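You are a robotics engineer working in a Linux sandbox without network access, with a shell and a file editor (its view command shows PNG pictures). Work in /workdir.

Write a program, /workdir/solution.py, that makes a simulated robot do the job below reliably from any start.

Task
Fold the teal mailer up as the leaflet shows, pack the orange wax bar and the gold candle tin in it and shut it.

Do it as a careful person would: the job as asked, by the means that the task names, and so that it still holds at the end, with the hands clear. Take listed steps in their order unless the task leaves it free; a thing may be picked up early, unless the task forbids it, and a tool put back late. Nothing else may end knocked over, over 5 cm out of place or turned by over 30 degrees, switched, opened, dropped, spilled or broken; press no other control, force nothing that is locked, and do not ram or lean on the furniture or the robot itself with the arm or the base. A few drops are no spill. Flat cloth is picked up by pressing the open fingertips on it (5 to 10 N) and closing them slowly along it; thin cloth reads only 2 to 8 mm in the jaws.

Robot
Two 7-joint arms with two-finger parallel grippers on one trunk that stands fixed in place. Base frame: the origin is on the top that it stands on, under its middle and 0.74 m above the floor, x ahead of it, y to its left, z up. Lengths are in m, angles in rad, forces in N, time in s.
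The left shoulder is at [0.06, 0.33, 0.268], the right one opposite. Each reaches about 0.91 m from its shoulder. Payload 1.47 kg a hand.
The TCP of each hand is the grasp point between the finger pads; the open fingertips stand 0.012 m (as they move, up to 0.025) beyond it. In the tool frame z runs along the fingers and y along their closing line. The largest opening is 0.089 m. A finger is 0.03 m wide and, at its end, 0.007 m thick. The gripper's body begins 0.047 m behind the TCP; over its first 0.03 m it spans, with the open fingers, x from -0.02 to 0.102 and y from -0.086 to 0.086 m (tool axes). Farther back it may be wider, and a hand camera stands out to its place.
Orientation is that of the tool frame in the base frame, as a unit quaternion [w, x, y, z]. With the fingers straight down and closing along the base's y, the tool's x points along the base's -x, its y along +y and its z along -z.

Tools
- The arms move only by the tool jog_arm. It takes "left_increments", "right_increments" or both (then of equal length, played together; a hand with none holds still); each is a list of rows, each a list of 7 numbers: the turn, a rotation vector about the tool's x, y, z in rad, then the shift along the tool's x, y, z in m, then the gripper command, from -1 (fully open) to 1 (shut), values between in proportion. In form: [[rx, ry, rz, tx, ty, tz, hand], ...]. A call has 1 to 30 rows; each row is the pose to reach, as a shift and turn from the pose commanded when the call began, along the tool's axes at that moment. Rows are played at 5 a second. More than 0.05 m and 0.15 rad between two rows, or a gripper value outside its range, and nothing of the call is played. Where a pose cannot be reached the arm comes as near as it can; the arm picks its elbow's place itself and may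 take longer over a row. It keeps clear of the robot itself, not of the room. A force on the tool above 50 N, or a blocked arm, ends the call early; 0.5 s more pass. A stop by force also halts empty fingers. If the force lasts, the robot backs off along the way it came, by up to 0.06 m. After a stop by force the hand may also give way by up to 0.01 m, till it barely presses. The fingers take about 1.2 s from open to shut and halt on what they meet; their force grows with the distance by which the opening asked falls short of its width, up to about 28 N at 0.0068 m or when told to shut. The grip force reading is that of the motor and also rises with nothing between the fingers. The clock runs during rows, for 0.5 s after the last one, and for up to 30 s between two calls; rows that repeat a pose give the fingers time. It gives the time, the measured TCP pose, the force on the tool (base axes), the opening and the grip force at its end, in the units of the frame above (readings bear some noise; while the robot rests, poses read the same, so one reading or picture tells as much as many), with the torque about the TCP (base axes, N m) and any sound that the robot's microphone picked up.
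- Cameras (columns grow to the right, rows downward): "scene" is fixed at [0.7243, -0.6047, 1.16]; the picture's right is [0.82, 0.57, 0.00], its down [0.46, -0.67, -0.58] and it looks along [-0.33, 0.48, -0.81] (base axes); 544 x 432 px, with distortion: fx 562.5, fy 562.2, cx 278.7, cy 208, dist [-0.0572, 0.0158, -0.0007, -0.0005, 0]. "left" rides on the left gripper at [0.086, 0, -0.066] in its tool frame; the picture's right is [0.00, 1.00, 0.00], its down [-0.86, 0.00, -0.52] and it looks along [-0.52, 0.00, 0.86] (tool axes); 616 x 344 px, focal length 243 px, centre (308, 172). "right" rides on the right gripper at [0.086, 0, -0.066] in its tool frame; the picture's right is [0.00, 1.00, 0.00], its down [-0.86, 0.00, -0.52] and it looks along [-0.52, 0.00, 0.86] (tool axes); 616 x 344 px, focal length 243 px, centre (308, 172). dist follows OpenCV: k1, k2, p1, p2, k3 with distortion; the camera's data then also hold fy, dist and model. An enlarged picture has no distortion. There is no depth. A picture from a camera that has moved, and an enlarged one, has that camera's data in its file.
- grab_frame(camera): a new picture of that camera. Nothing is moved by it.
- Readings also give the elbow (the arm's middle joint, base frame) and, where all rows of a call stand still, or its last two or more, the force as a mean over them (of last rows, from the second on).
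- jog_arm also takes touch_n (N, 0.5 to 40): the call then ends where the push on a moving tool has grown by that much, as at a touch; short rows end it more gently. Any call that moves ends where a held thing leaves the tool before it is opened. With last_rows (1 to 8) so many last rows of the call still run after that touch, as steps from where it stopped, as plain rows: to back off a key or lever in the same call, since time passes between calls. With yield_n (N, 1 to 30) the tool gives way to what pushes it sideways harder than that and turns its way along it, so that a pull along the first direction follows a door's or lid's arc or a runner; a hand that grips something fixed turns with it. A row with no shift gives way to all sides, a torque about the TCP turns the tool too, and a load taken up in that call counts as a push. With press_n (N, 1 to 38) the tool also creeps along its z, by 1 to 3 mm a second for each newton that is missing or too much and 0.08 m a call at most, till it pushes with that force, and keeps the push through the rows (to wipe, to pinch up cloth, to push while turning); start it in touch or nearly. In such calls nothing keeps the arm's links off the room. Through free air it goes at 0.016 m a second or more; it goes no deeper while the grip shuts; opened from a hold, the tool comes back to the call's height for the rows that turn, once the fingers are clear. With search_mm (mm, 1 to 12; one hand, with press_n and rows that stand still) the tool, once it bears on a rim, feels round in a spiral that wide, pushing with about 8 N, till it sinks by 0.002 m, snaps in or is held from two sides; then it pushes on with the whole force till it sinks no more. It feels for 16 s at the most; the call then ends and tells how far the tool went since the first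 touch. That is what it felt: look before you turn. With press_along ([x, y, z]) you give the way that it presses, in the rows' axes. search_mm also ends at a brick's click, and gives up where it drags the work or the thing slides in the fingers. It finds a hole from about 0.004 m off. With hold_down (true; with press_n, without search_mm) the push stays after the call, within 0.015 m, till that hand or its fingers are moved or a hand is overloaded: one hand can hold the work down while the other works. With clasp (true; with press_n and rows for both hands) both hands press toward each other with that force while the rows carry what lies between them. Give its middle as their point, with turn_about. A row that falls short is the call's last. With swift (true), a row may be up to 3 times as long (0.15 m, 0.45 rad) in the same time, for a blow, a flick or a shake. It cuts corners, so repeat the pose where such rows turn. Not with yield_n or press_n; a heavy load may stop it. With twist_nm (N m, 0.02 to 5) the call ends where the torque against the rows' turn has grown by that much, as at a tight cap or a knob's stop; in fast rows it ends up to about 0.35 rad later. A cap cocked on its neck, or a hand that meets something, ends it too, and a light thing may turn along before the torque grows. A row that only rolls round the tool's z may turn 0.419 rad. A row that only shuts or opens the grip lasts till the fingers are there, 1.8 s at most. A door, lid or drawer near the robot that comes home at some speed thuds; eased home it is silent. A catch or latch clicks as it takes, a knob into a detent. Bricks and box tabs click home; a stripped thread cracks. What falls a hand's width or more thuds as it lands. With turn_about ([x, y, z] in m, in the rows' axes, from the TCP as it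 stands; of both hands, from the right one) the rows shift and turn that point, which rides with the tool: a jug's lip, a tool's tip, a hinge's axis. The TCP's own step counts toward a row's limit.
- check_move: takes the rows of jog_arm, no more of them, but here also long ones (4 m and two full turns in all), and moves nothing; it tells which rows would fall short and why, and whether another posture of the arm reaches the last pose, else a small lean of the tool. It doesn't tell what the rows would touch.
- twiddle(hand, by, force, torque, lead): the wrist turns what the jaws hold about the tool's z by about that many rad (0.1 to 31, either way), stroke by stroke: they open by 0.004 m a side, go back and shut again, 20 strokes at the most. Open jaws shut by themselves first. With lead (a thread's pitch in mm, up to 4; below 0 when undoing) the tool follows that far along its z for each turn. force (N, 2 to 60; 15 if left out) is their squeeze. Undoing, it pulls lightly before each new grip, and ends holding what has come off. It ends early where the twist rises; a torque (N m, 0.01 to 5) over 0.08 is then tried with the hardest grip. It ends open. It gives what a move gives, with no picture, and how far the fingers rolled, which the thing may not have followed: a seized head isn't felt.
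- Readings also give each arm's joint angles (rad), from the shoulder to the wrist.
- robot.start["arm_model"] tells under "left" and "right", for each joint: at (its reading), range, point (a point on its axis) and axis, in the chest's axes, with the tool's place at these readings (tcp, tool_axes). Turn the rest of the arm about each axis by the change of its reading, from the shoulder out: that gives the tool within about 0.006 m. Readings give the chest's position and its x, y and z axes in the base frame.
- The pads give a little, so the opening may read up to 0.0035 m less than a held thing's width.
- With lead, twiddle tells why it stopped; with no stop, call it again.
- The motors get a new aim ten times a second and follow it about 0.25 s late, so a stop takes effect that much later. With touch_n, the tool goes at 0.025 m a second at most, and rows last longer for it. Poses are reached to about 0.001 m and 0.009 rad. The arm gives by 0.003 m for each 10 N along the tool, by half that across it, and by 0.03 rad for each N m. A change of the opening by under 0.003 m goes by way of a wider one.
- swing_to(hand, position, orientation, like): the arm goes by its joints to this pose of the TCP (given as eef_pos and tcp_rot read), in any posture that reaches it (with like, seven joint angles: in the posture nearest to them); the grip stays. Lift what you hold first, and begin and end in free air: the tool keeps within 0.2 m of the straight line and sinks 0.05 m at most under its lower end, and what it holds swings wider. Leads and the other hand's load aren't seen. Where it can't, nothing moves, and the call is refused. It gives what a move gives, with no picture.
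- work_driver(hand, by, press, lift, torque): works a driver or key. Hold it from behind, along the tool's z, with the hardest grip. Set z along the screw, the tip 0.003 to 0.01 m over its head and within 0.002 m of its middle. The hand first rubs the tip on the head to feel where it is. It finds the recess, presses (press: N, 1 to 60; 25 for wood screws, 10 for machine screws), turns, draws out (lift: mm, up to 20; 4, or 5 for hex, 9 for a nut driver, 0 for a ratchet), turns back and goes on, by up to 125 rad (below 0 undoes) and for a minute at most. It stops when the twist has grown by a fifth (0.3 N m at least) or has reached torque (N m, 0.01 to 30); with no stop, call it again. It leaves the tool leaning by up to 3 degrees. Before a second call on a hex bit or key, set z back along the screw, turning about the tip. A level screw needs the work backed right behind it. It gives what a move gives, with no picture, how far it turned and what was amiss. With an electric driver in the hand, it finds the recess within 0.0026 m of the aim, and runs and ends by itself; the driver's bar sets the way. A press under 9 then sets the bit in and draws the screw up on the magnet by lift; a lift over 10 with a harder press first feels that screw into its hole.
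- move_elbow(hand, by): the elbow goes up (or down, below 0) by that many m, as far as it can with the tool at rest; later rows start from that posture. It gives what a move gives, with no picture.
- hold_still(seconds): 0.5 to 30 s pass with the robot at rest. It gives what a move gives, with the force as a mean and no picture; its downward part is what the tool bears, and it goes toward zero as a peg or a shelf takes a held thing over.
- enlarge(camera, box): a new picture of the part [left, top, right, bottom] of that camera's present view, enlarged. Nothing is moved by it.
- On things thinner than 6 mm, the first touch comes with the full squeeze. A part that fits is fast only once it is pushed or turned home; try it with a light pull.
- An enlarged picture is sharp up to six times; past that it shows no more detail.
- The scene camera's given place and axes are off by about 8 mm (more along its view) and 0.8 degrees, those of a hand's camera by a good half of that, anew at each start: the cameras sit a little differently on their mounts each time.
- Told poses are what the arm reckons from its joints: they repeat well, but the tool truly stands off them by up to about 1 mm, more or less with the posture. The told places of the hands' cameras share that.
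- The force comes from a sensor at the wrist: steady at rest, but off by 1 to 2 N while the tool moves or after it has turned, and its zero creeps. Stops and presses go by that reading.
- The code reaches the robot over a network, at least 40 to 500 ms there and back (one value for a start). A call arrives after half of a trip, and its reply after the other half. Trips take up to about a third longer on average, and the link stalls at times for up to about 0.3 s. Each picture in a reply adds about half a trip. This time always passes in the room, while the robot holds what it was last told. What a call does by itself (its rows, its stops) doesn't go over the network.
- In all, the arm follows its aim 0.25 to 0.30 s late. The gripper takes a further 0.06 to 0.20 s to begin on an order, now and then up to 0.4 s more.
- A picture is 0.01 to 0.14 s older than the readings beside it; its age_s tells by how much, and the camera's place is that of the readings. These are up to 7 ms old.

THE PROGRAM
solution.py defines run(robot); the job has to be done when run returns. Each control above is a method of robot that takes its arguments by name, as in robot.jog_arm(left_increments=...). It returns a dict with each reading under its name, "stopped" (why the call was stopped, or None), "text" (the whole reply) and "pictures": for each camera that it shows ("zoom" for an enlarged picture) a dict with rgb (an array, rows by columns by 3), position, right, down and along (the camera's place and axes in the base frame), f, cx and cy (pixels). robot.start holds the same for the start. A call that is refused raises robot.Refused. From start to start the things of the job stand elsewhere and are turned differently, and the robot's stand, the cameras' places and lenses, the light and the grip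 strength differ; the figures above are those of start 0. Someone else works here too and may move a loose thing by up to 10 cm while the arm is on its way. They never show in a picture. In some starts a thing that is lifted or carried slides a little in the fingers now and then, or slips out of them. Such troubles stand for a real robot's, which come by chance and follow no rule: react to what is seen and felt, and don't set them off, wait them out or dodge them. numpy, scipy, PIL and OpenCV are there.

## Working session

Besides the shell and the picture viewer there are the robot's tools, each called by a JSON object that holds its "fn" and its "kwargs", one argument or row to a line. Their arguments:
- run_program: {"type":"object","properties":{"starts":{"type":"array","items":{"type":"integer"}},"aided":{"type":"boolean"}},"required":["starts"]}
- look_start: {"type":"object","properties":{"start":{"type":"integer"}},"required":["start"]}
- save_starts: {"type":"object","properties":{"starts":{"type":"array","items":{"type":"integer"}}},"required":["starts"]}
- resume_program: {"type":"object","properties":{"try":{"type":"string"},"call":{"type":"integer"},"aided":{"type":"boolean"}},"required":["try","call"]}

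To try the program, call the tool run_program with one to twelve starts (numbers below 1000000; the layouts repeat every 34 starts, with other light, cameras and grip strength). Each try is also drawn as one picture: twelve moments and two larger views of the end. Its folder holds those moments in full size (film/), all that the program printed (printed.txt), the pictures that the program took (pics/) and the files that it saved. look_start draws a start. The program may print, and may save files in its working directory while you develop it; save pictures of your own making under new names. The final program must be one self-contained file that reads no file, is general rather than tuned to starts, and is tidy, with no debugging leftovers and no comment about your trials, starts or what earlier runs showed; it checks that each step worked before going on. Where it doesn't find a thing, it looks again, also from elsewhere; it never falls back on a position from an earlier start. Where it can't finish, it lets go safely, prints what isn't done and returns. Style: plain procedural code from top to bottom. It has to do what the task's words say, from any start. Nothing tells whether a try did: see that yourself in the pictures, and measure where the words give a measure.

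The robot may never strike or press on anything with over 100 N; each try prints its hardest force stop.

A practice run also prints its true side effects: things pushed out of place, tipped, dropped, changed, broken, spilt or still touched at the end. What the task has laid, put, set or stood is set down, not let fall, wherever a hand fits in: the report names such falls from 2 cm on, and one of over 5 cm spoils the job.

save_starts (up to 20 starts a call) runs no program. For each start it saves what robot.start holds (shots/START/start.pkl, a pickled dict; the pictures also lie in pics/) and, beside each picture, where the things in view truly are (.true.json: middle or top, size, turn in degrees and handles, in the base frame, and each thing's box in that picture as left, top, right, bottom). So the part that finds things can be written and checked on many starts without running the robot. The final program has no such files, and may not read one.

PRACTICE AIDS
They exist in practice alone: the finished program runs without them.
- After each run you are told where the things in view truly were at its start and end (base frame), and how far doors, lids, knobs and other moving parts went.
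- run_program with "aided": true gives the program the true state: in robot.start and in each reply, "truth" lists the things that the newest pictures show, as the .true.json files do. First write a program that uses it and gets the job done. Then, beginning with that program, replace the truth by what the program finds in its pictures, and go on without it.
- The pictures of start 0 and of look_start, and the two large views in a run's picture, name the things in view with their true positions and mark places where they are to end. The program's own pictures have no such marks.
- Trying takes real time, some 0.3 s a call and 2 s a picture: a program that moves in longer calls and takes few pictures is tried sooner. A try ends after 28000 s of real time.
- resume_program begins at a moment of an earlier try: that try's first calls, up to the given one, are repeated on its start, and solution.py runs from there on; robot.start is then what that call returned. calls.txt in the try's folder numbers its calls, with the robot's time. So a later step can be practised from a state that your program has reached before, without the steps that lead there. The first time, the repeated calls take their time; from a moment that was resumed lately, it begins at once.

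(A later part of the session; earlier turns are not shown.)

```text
truly, parts that move: teal mailer left front ear turns from 90 (shut) to 0 (open) degrees: -0 at the start, -27.9 to 149.4 on the way, 89.5 at the end; teal mailer front wall turns from 90 (shut) to 0 (open) degrees: 0 at the start, 0 to 146.9 on the way, 89.1 at the end; teal mailer right front ear turns from 90 (shut) to 0 (open) degrees: -0 at the start, -27.9 to 150.7 on the way, 89.5 at the end; teal mailer right inner wall turns from 90 (shut) to 0 (open) degrees: 0 at the start, 0 to 109.5 on the way, 88.6 at the end; teal mailer left outer wall turns from 90 (shut) to 0 (open) degrees: 0 at the start, 0 to 90.4 on the way, 89.6 at the end; teal mailer right wall top turns from 90 (shut) to 0 (open) degrees: 0 at the start, 0 to 94.2 on the way, 90.7 at the end; teal mailer left wall top turns from 90 (shut) to 0 (open) degrees: 0 at the start, 0 to 94.6 on the way, 91.9 at the end; teal mailer left inner wall turns from 90 (shut) to 0 (open) degrees: 0 at the start, 0 to 109.6 on the way, 87.4 at the end
The mailer is folded, packed and shut.

start 282: the program ran to its end; ended at 574 s after 333 calls; force stops 0; side effects: none; picture: runs/084_start282/film.png
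truly, at the start (base frame, m): teal mailer middle [0.263, -0.04, 0.002], turned 102.0 degrees; orange wax bar middle [0.346, 0.266, 0.009], turned 85.0 degrees; teal mailer inside top [0.259, -0.04, 0.003], turned 102.0 degrees; gold candle tin middle [0.101, 0.129, 0.01], turned -174.0 degrees; teal mailer left front ear middle [0.373, -0.139, 0.002], turned to -0.0 degrees (shut 90.0, open 0.0); teal mailer front wall middle [0.349, -0.021, 0.002], turned to 0.0 degrees (shut 90.0, open 0.0); teal mailer left outer wall middle [0.29, -0.167, 0.002], turned to 0.0 degrees (shut 90.0, open 0.0); teal mailer left wall top middle [0.297, -0.201, 0.002], turned to 0.0 degrees (shut 90.0, open 0.0); teal mailer left inner wall middle [0.304, -0.234, 0.002], turned to 0.0 degrees (shut 90.0, open 0.0); teal mailer right front ear middle [0.323, 0.096, 0.002], turned to -0.0 degrees (shut 90.0, open 0.0); teal mailer left back ear middle [0.203, -0.175, 0.002], turned to 0.0 degrees (shut 90.0, open 0.0); teal mailer right outer wall middle [0.236, 0.088, 0.002], turned to -0.0 degrees (shut 90.0, open 0.0); teal mailer back wall middle [0.177, -0.058, 0.002], turned to -0.0 degrees (shut 90.0, open 0.0); teal mailer right wall top middle [0.229, 0.122, 0.002], turned to 0.0 degrees (shut 90.0, open 0.0); teal mailer right inner wall middle [0.222, 0.155, 0.002], turned to 0.0 degrees (shut 90.0, open 0.0); teal mailer right back ear middle [0.154, 0.06, 0.002], turned to 0.0 degrees (shut 90.0, open 0.0)
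truly, at the end (base frame, m): teal mailer right wall top middle [0.341, 0.058, 0.064], turned to 92.6 degrees (shut 90.0, open 0.0); teal mailer left wall top middle [0.339, -0.132, 0.064], turned to 92.4 degrees (shut 90.0, open 0.0); teal mailer right outer wall middle [0.341, 0.062, 0.033], turned to 89.6 degrees (shut 90.0, open 0.0); teal mailer right lid wing middle [0.34, 0.05, 0.039], turned to 90.2 degrees (shut 90.0, open 0.0); teal mailer left outer wall middle [0.339, -0.135, 0.033], turned to 89.6 degrees (shut 90.0, open 0.0); teal mailer right inner wall middle [0.341, 0.055, 0.033], turned to 86.8 degrees (shut 90.0, open 0.0); teal mailer left lid wing middle [0.338, -0.124, 0.039], turned to 89.0 degrees (shut 90.0, open 0.0); teal mailer left inner wall middle [0.339, -0.128, 0.033], turned to 86.9 degrees (shut 90.0, open 0.0); teal mailer lid middle [0.34, -0.037, 0.062], turned to 91.2 degrees (shut 90.0, open 0.0); teal mailer front wall middle [0.397, -0.037, 0.033], turned to 89.1 degrees (shut 90.0, open 0.0); teal mailer back wall middle [0.284, -0.036, 0.033], turned to 91.2 degrees (shut 90.0, open 0.0); thumb nut middle [0.293, -0.515, 0.008], turned -90.0 degrees; vent pipe middle [0.208, -0.522, 0.039], turned -90.0 degrees; pipe rack middle [0.208, -0.55, 0.01], turned 90.0 degrees; vent pipe middle [0.208, -0.578, 0.039], turned -90.0 degrees
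truly, parts that move: teal mailer left front ear turns from 90 (shut) to 0 (open) degrees: -0 at the start, -9.4 to 148.2 on the way, 89.5 at the end; teal mailer front wall turns from 90 (shut) to 0 (open) degrees: 0 at the start, 0 to 139.5 on the way, 89.1 at the end; teal mailer left outer wall turns from 90 (shut) to 0 (open) degrees: 0 at the start, 0 to 90.4 on the way, 89.6 at the end; teal mailer left wall top turns from 90 (shut) to 0 (open) degrees: 0 at the start, 0 to 98.6 on the way, 92.4 at the end; teal mailer left inner wall turns from 90 (shut) to 0 (open) degrees: 0 at the start, 0 to 109.2 on the way, 86.9 at the end; teal mailer right front ear turns from 90 (shut) to 0 (open) degrees: -0 at the start, -9.4 to 148.1 on the way, 89.5 at the end; teal mailer left back ear turns from 90 (shut) to 0 (open) degrees: 0 at the start, -29.3 to 145.4 on the way, 89.5 at the end; teal mailer right outer wall turns from 90 (shut) to 0 (open) degrees: -0 at the start, -0.1 to 90.4 on the way, 89.6 at the end
The mailer is folded, packed and shut.

start 283: the program ran to its end; ended at 618 s after 327 calls; force stops 0; side effects: none; picture: runs/084_start283/film.png
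truly, at the start (base frame, m): teal mailer middle [0.166, -0.048, 0.002], turned 104.0 degrees; orange wax bar middle [0.221, 0.314, 0.009], turned -111.0 degrees; teal mailer inside top [0.162, -0.049, 0.003], turned 104.0 degrees; gold candle tin middle [0.005, 0.158, 0.01], turned -2.0 degrees; teal mailer front wall middle [0.251, -0.026, 0.002], turned to 0.0 degrees (shut 90.0, open 0.0); teal mailer left front ear middle [0.279, -0.143, 0.002], turned to -0.0 degrees (shut 90.0, open 0.0); teal mailer right front ear middle [0.22, 0.09, 0.002], turned to -0.0 degrees (shut 90.0, open 0.0); teal mailer left outer wall middle [0.198, -0.174, 0.002], turned to 0.0 degrees (shut 90.0, open 0.0); teal mailer right outer wall middle [0.133, 0.078, 0.002], turned to -0.0 degrees (shut 90.0, open 0.0); teal mailer left wall top middle [0.206, -0.208, 0.002], turned to 0.0 degrees (shut 90.0, open 0.0); teal mailer right inner wall middle [0.116, 0.145, 0.002], turned to 0.0 degrees (shut 90.0, open 0.0)
truly, at the end (base frame, m): teal mailer right wall top middle [0.258, 0.06, 0.064], turned to 92.5 degrees (shut 90.0, open 0.0); teal mailer left wall top middle [0.249, -0.131, 0.064], turned to 92.6 degrees (shut 90.0, open 0.0); teal mailer right outer wall middle [0.258, 0.063, 0.033], turned to 89.6 degrees (shut 90.0, open 0.0); teal mailer right lid wing middle [0.256, 0.052, 0.039], turned to 89.0 degrees (shut 90.0, open 0.0); teal mailer right inner wall middle [0.257, 0.056, 0.033], turned to 86.8 degrees (shut 90.0, open 0.0); teal mailer left outer wall middle [0.249, -0.134, 0.033], turned to 89.6 degrees (shut 90.0, open 0.0); teal mailer left lid wing middle [0.249, -0.123, 0.039], turned to 89.0 degrees (shut 90.0, open 0.0); teal mailer left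 inner wall middle [0.249, -0.127, 0.033], turned to 86.7 degrees (shut 90.0, open 0.0); teal mailer lid middle [0.253, -0.036, 0.062], turned to 91.2 degrees (shut 90.0, open 0.0); teal mailer front wall middle [0.31, -0.038, 0.033], turned to 89.1 degrees (shut 90.0, open 0.0); teal mailer back wall middle [0.198, -0.033, 0.033], turned to 91.2 degrees (shut 90.0, open 0.0); thumb nut middle [0.193, -0.515, 0.008], turned -90.0 degrees; vent pipe middle [0.108, -0.522, 0.039], turned -90.0 degrees; pipe rack middle [0.108, -0.55, 0.01], turned 90.0 degrees
truly, parts that move: teal mailer front wall turns from 90 (shut) to 0 (open) degrees: 0 at the start, 0 to 138.8 on the way, 89.1 at the end; teal mailer left front ear turns from 90 (shut) to 0 (open) degrees: -0 at the start, -8.1 to 149.5 on the way, 89.5 at the end; teal mailer right front ear turns from 90 (shut) to 0 (open) degrees: -0 at the start, -8.1 to 151.5 on the way, 89.5 at the end; teal mailer left outer wall turns from 90 (shut) to 0 (open) degrees: 0 at the start, 0 to 90.4 on the way, 89.6 at the end; teal mailer right outer wall turns from 90 (shut) to 0 (open) degrees: -0 at the start, -0.1 to 90.4 on the way, 89.6 at the end; teal mailer left wall top turns from 90 (shut) to 0 (open) degrees: 0 at the start, 0 to 98.5 on the way, 92.6 at the end; teal mailer right inner wall turns from 90 (shut) to 0 (open) degrees: 0 at the start, 0 to 108.6 on the way, 86.8 at the end; teal mailer left inner wall turns from 90 (shut) to 0 (open) degrees: 0 at the start, 0 to 107.7 on the way, 86.7 at the end
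The mailer is folded, packed and shut.

start 284: the program ran to its end; ended at 550 s after 314 calls; force stops 0; side effects: none; picture: runs/084_start284/film.png
truly, at the start (base frame, m): teal mailer middle [0.238, -0.053, 0.002], turned 94.0 degrees; orange wax bar middle [0.292, 0.266, 0.009], turned 115.0 degrees; teal mailer inside top [0.234, -0.053, 0.003], turned 94.0 degrees; gold candle tin middle [0.103, 0.135, 0.01], turned 157.0 degrees; teal mailer front wall middle [0.325, -0.048, 0.002], turned to 0.0 degrees (shut 90.0, open 0.0); teal mailer left front ear middle [0.332, -0.167, 0.002], turned to -0.0 degrees (shut 90.0, open 0.0); teal mailer right front ear middle [0.317, 0.072, 0.002], turned to -0.0 degrees (shut 90.0, open 0.0); teal mailer left outer wall middle [0.246, -0.183, 0.002], turned to 0.0 degrees (shut 90.0, open 0.0); teal mailer right outer wall middle [0.229, 0.077, 0.002], turned to -0.0 degrees (shut 90.0, open 0.0); teal mailer left wall top middle [0.248, -0.218, 0.002], turned to 0.0 degrees (shut 90.0, open 0.0); teal mailer right inner wall middle [0.225, 0.146, 0.002], turned to 0.0 degrees (shut 90.0, open 0.0); teal mailer right wall top middle [0.227, 0.111, 0.002], turned to 0.0 degrees (shut 90.0, open 0.0); teal mailer left inner wall middle [0.25, -0.252, 0.002], turned to 0.0 degrees (shut 90.0, open 0.0); teal mailer back wall middle [0.15, -0.059, 0.002], turned to -0.0 degrees (shut 90.0, open 0.0); teal mailer left back ear middle [0.159, -0.178, 0.002], turned to 0.0 degrees (shut 90.0, open 0.0); teal mailer right back ear middle [0.144, 0.061, 0.002], turned to 0.0 degrees (shut 90.0, open 0.0)
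truly, at the end (base frame, m): teal mailer right wall top middle [0.297, 0.057, 0.064], turned to 92.4 degrees (shut 90.0, open 0.0); teal mailer left wall top middle [0.29, -0.134, 0.064], turned to 92.6 degrees (shut 90.0, open 0.0); teal mailer right outer wall middle [0.297, 0.06, 0.033], turned to 89.6 degrees (shut 90.0, open 0.0); teal mailer right lid wing middle [0.296, 0.049, 0.039], turned to 89.0 degrees (shut 90.0, open 0.0); teal mailer right inner wall middle [0.297, 0.053, 0.033], turned to 87.0 degrees (shut 90.0, open 0.0); teal mailer left outer wall middle [0.29, -0.137, 0.033], turned to 89.6 degrees (shut 90.0, open 0.0); teal mailer left lid wing middle [0.289, -0.125, 0.039], turned to 90.3 degrees (shut 90.0, open 0.0); teal mailer left inner wall middle [0.29, -0.13, 0.033], turned to 86.7 degrees (shut 90.0, open 0.0); teal mailer lid middle [0.293, -0.039, 0.062], turned to 91.2 degrees (shut 90.0, open 0.0); teal mailer front wall middle [0.35, -0.041, 0.033], turned to 89.1 degrees (shut 90.0, open 0.0); teal mailer back wall middle [0.238, -0.036, 0.033], turned to 91.2 degrees (shut 90.0, open 0.0); thumb nut middle [0.243, -0.515, 0.008], turned -90.0 degrees; vent pipe middle [0.158, -0.522, 0.039], turned -90.0 degrees; pipe rack middle [0.158, -0.55, 0.01], turned 90.0 degrees; vent pipe middle [0.158, -0.578, 0.039], turned -90.0 degrees
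truly, parts that move: teal mailer front wall turns from 90 (shut) to 0 (open) degrees: 0 at the start, 0 to 142.9 on the way, 89.1 at the end; teal mailer left front ear turns from 90 (shut) to 0 (open) degrees: -0 at the start, -17.7 to 149.7 on the way, 89.5 at the end; teal mailer right front ear turns from 90 (shut) to 0 (open) degrees: -0 at the start, -17.7 to 149.3 on the way, 89.5 at the end; teal mailer left outer wall turns from 90 (shut) to 0 (open) degrees: 0 at the start, 0 to 90.2 on the way, 89.6 at the end; teal mailer right outer wall turns from 90 (shut) to 0 (open) degrees: -0 at the start, -0.1 to 90.5 on the way, 89.6 at the end; teal mailer left wall top turns from 90 (shut) to 0 (open) degrees: 0 at the start, 0 to 97.4 on the way, 92.6 at the end; teal mailer right inner wall turns from 90 (shut) to 0 (open) degrees: 0 at the start, 0 to 108.9 on the way, 87 at the end; teal mailer right wall top turns from 90 (shut) to 0 (open) degrees: 0 at the start, 0 to 95.8 on the way, 92.4 at the end
The mailer is folded, packed and shut.
```

```bash
cd /workdir && python tools/inside.py 084 && cp view/a.png view/in084.png && cat tools/inside.py && cat runs/084_start*/printed.txt | sort | uniq -c
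```

```text
import sys,glob,json,cv2,numpy as np
tiles=[]
for d in sorted(glob.glob(f'/workdir/runs/{sys.argv[1]}_*')):
    pick=None
    for f in sorted(glob.glob(d+'/pics/*.png')):
        if 'scene' in f: continue
        c=json.load(open(f[:-4]+'.json')); p=np.array(c['position']); a=np.array(c['along'])
        if not (0.19<p[2]<0.25 and a[2]<-0.78 and abs(a[1])>0.5 and -0.27<p[1]<-0.04): continue
        im=cv2.imread(f).astype(int); warm=(im[...,2]-im[...,0]>70)[60:330,180:440].sum()
        if warm>1500: pick=f
    a=cv2.imread(pick)[20:344,128:488] if pick else np.zeros((324,360,3),np.uint8)
    a=cv2.resize(a,(240,216)); cv2.putText(a,d.split('_')[-1],(3,14),0,0.5,(0,0,255),2)
    e=cv2.imread(sorted(glob.glob(d+'/pics/*_left.png'))[-1])[20:344,128:488]; e=cv2.resize(e,(240,216))
    tiles.append(np.vstack([a,e]))
n=6 if len(tiles)>10 else 5
while len(tiles)%n: tiles.append(tiles[0]*0)
cv2.imwrite('/workdir/view/a.png',np.vstack([np.hstack(tiles[i:i+n]) for i in range(0,len(tiles),n)]))
     12 The mailer is folded, packed and shut.
```

View /workdir/view/in084.png

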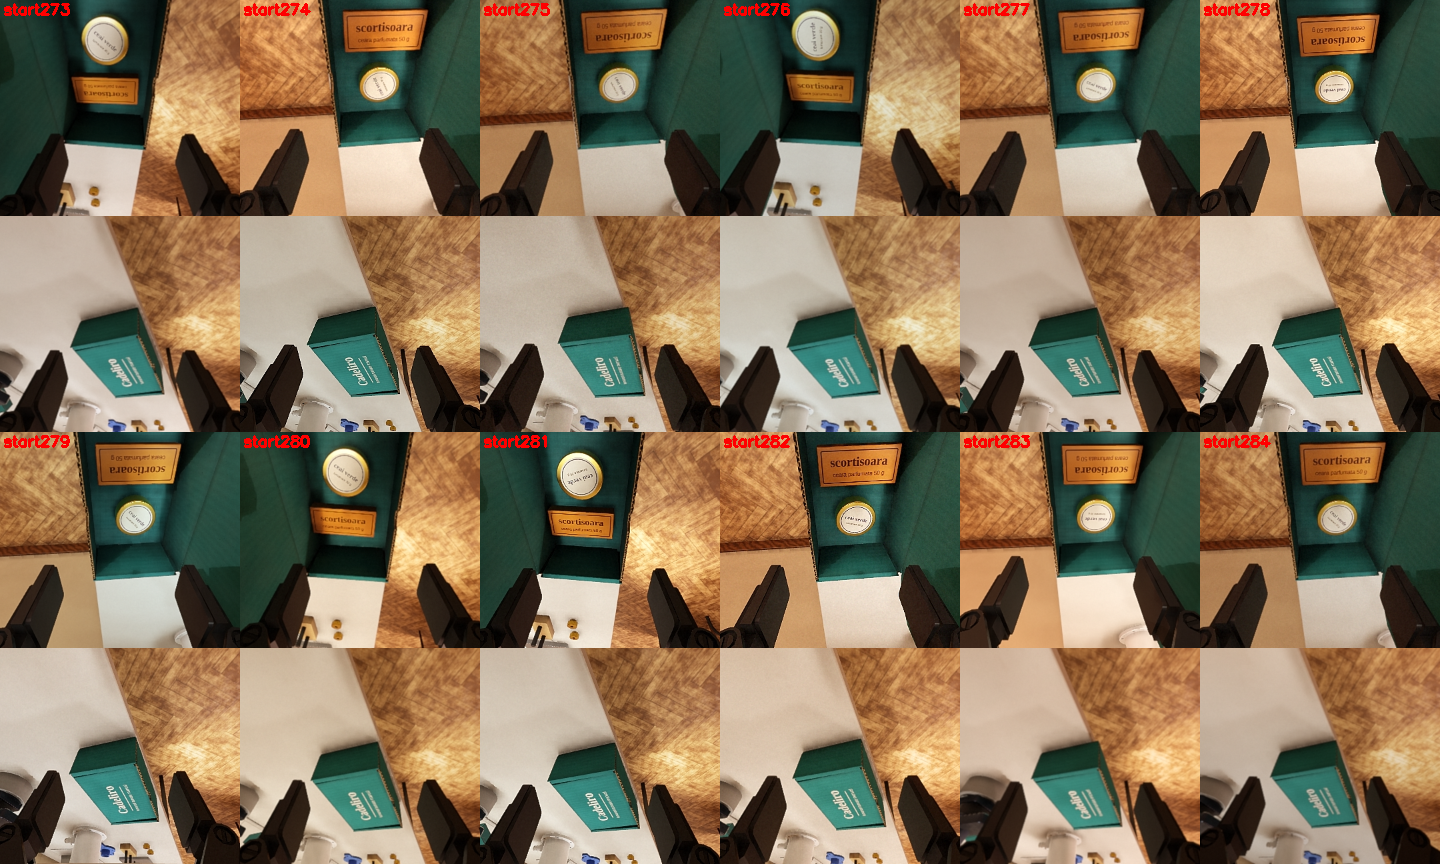

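```bash
cd /workdir && cmp solution.py final_084.py && echo same && grep -nE "open\(|truth|imwrite|pickle|json|np\.save|np\.load|DEBUG|TODO|trial|start [0-9]" solution.py; grep -nE "^(import|from) " solution.py; grep -n "print(" solution.py; grep -n "#" solution.py | head -40; sed -n '/^def run/,$p' solution.py
```

```text
same
389:            trials = [best + sign * size * step for step in np.diag(steps) if step.any() for sign in (1, -1)]
390:            scores = [score(trial) for trial in trials]
393:            best, top = trials[int(np.argmax(scores))], max(scores)
8:import itertools
9:import re
11:import cv2
12:import numpy as np
13:from scipy import ndimage
14:from scipy.spatial.transform import Rotation
1350:            print("The", hand, "hand could not draw back:", trouble)
1366:            print("Trouble in " + title + ":", trouble)
1375:            print("Not done:", "; ".join(title for title, *_ in STEPS[number:]))
1377:    print("The mailer is folded, packed and shut.")
26:# ---------------------------------------------------------------- geometry
127:# ---------------------------------------------------------------- arm model
176:# ---------------------------------------------------------------- motion
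286:# ---------------------------------------------------------------- the mailer's shape
330:# ---------------------------------------------------------------- cameras
397:# ---------------------------------------------------------------- seeing the mailer
542:# ---------------------------------------------------------------- seeing the goods
603:# ---------------------------------------------------------------- handling the mailer
741:# ---------------------------------------------------------------- folding the tray
1010:# ---------------------------------------------------------------- packing
1208:# ---------------------------------------------------------------- shutting the lid
1315:# ---------------------------------------------------------------- the job
def run(robot):
    begin(robot)
    for number, step in enumerate(STEPS):
        if not try_step(*step):
            print("Not done:", "; ".join(title for title, *_ in STEPS[number:]))
            return
    print("The mailer is folded, packed and shut.")
```

View /workdir/runs/084_start284/film.png

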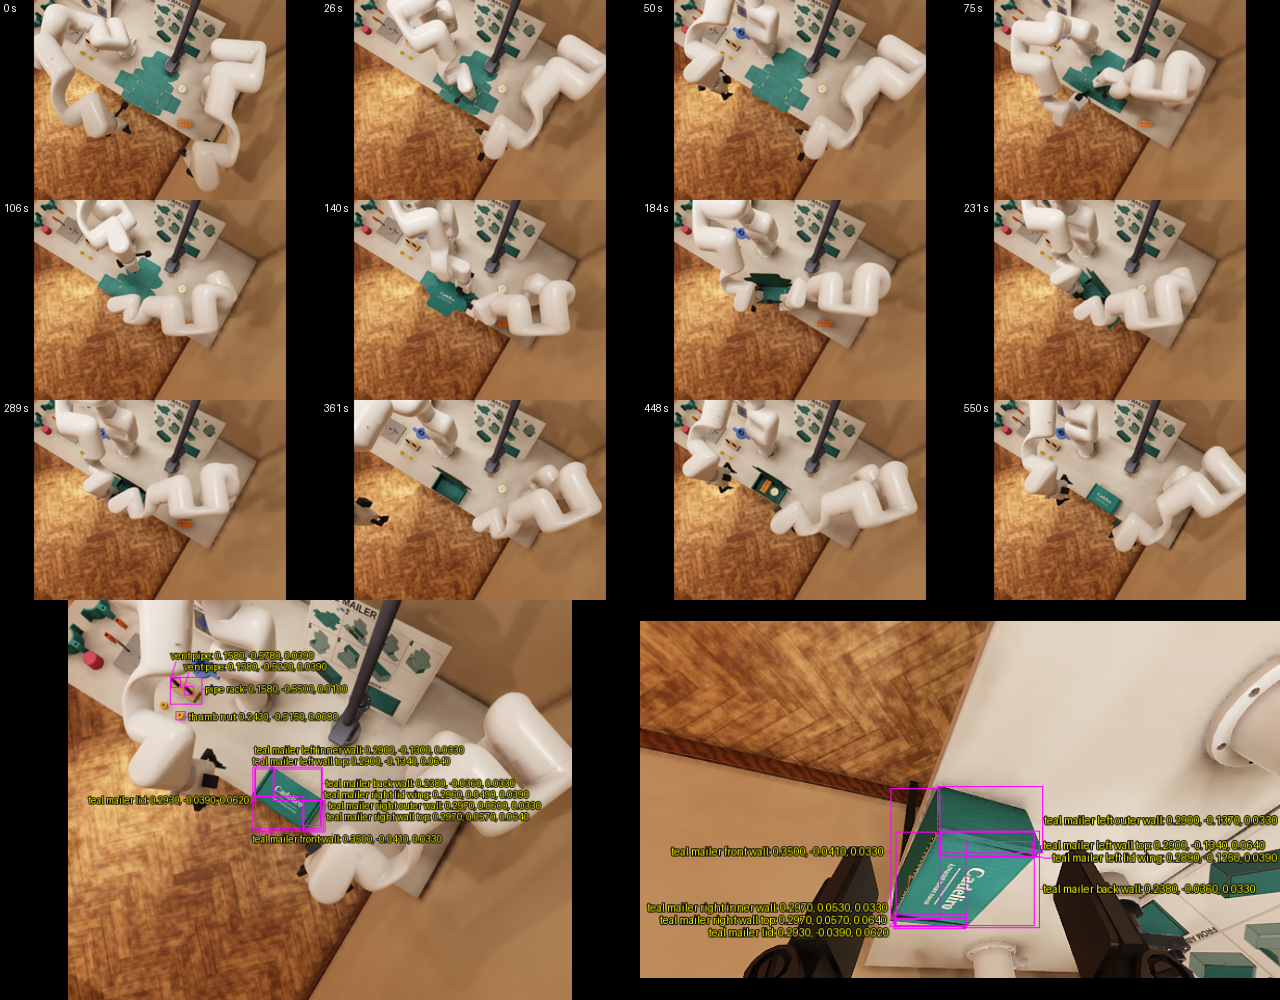

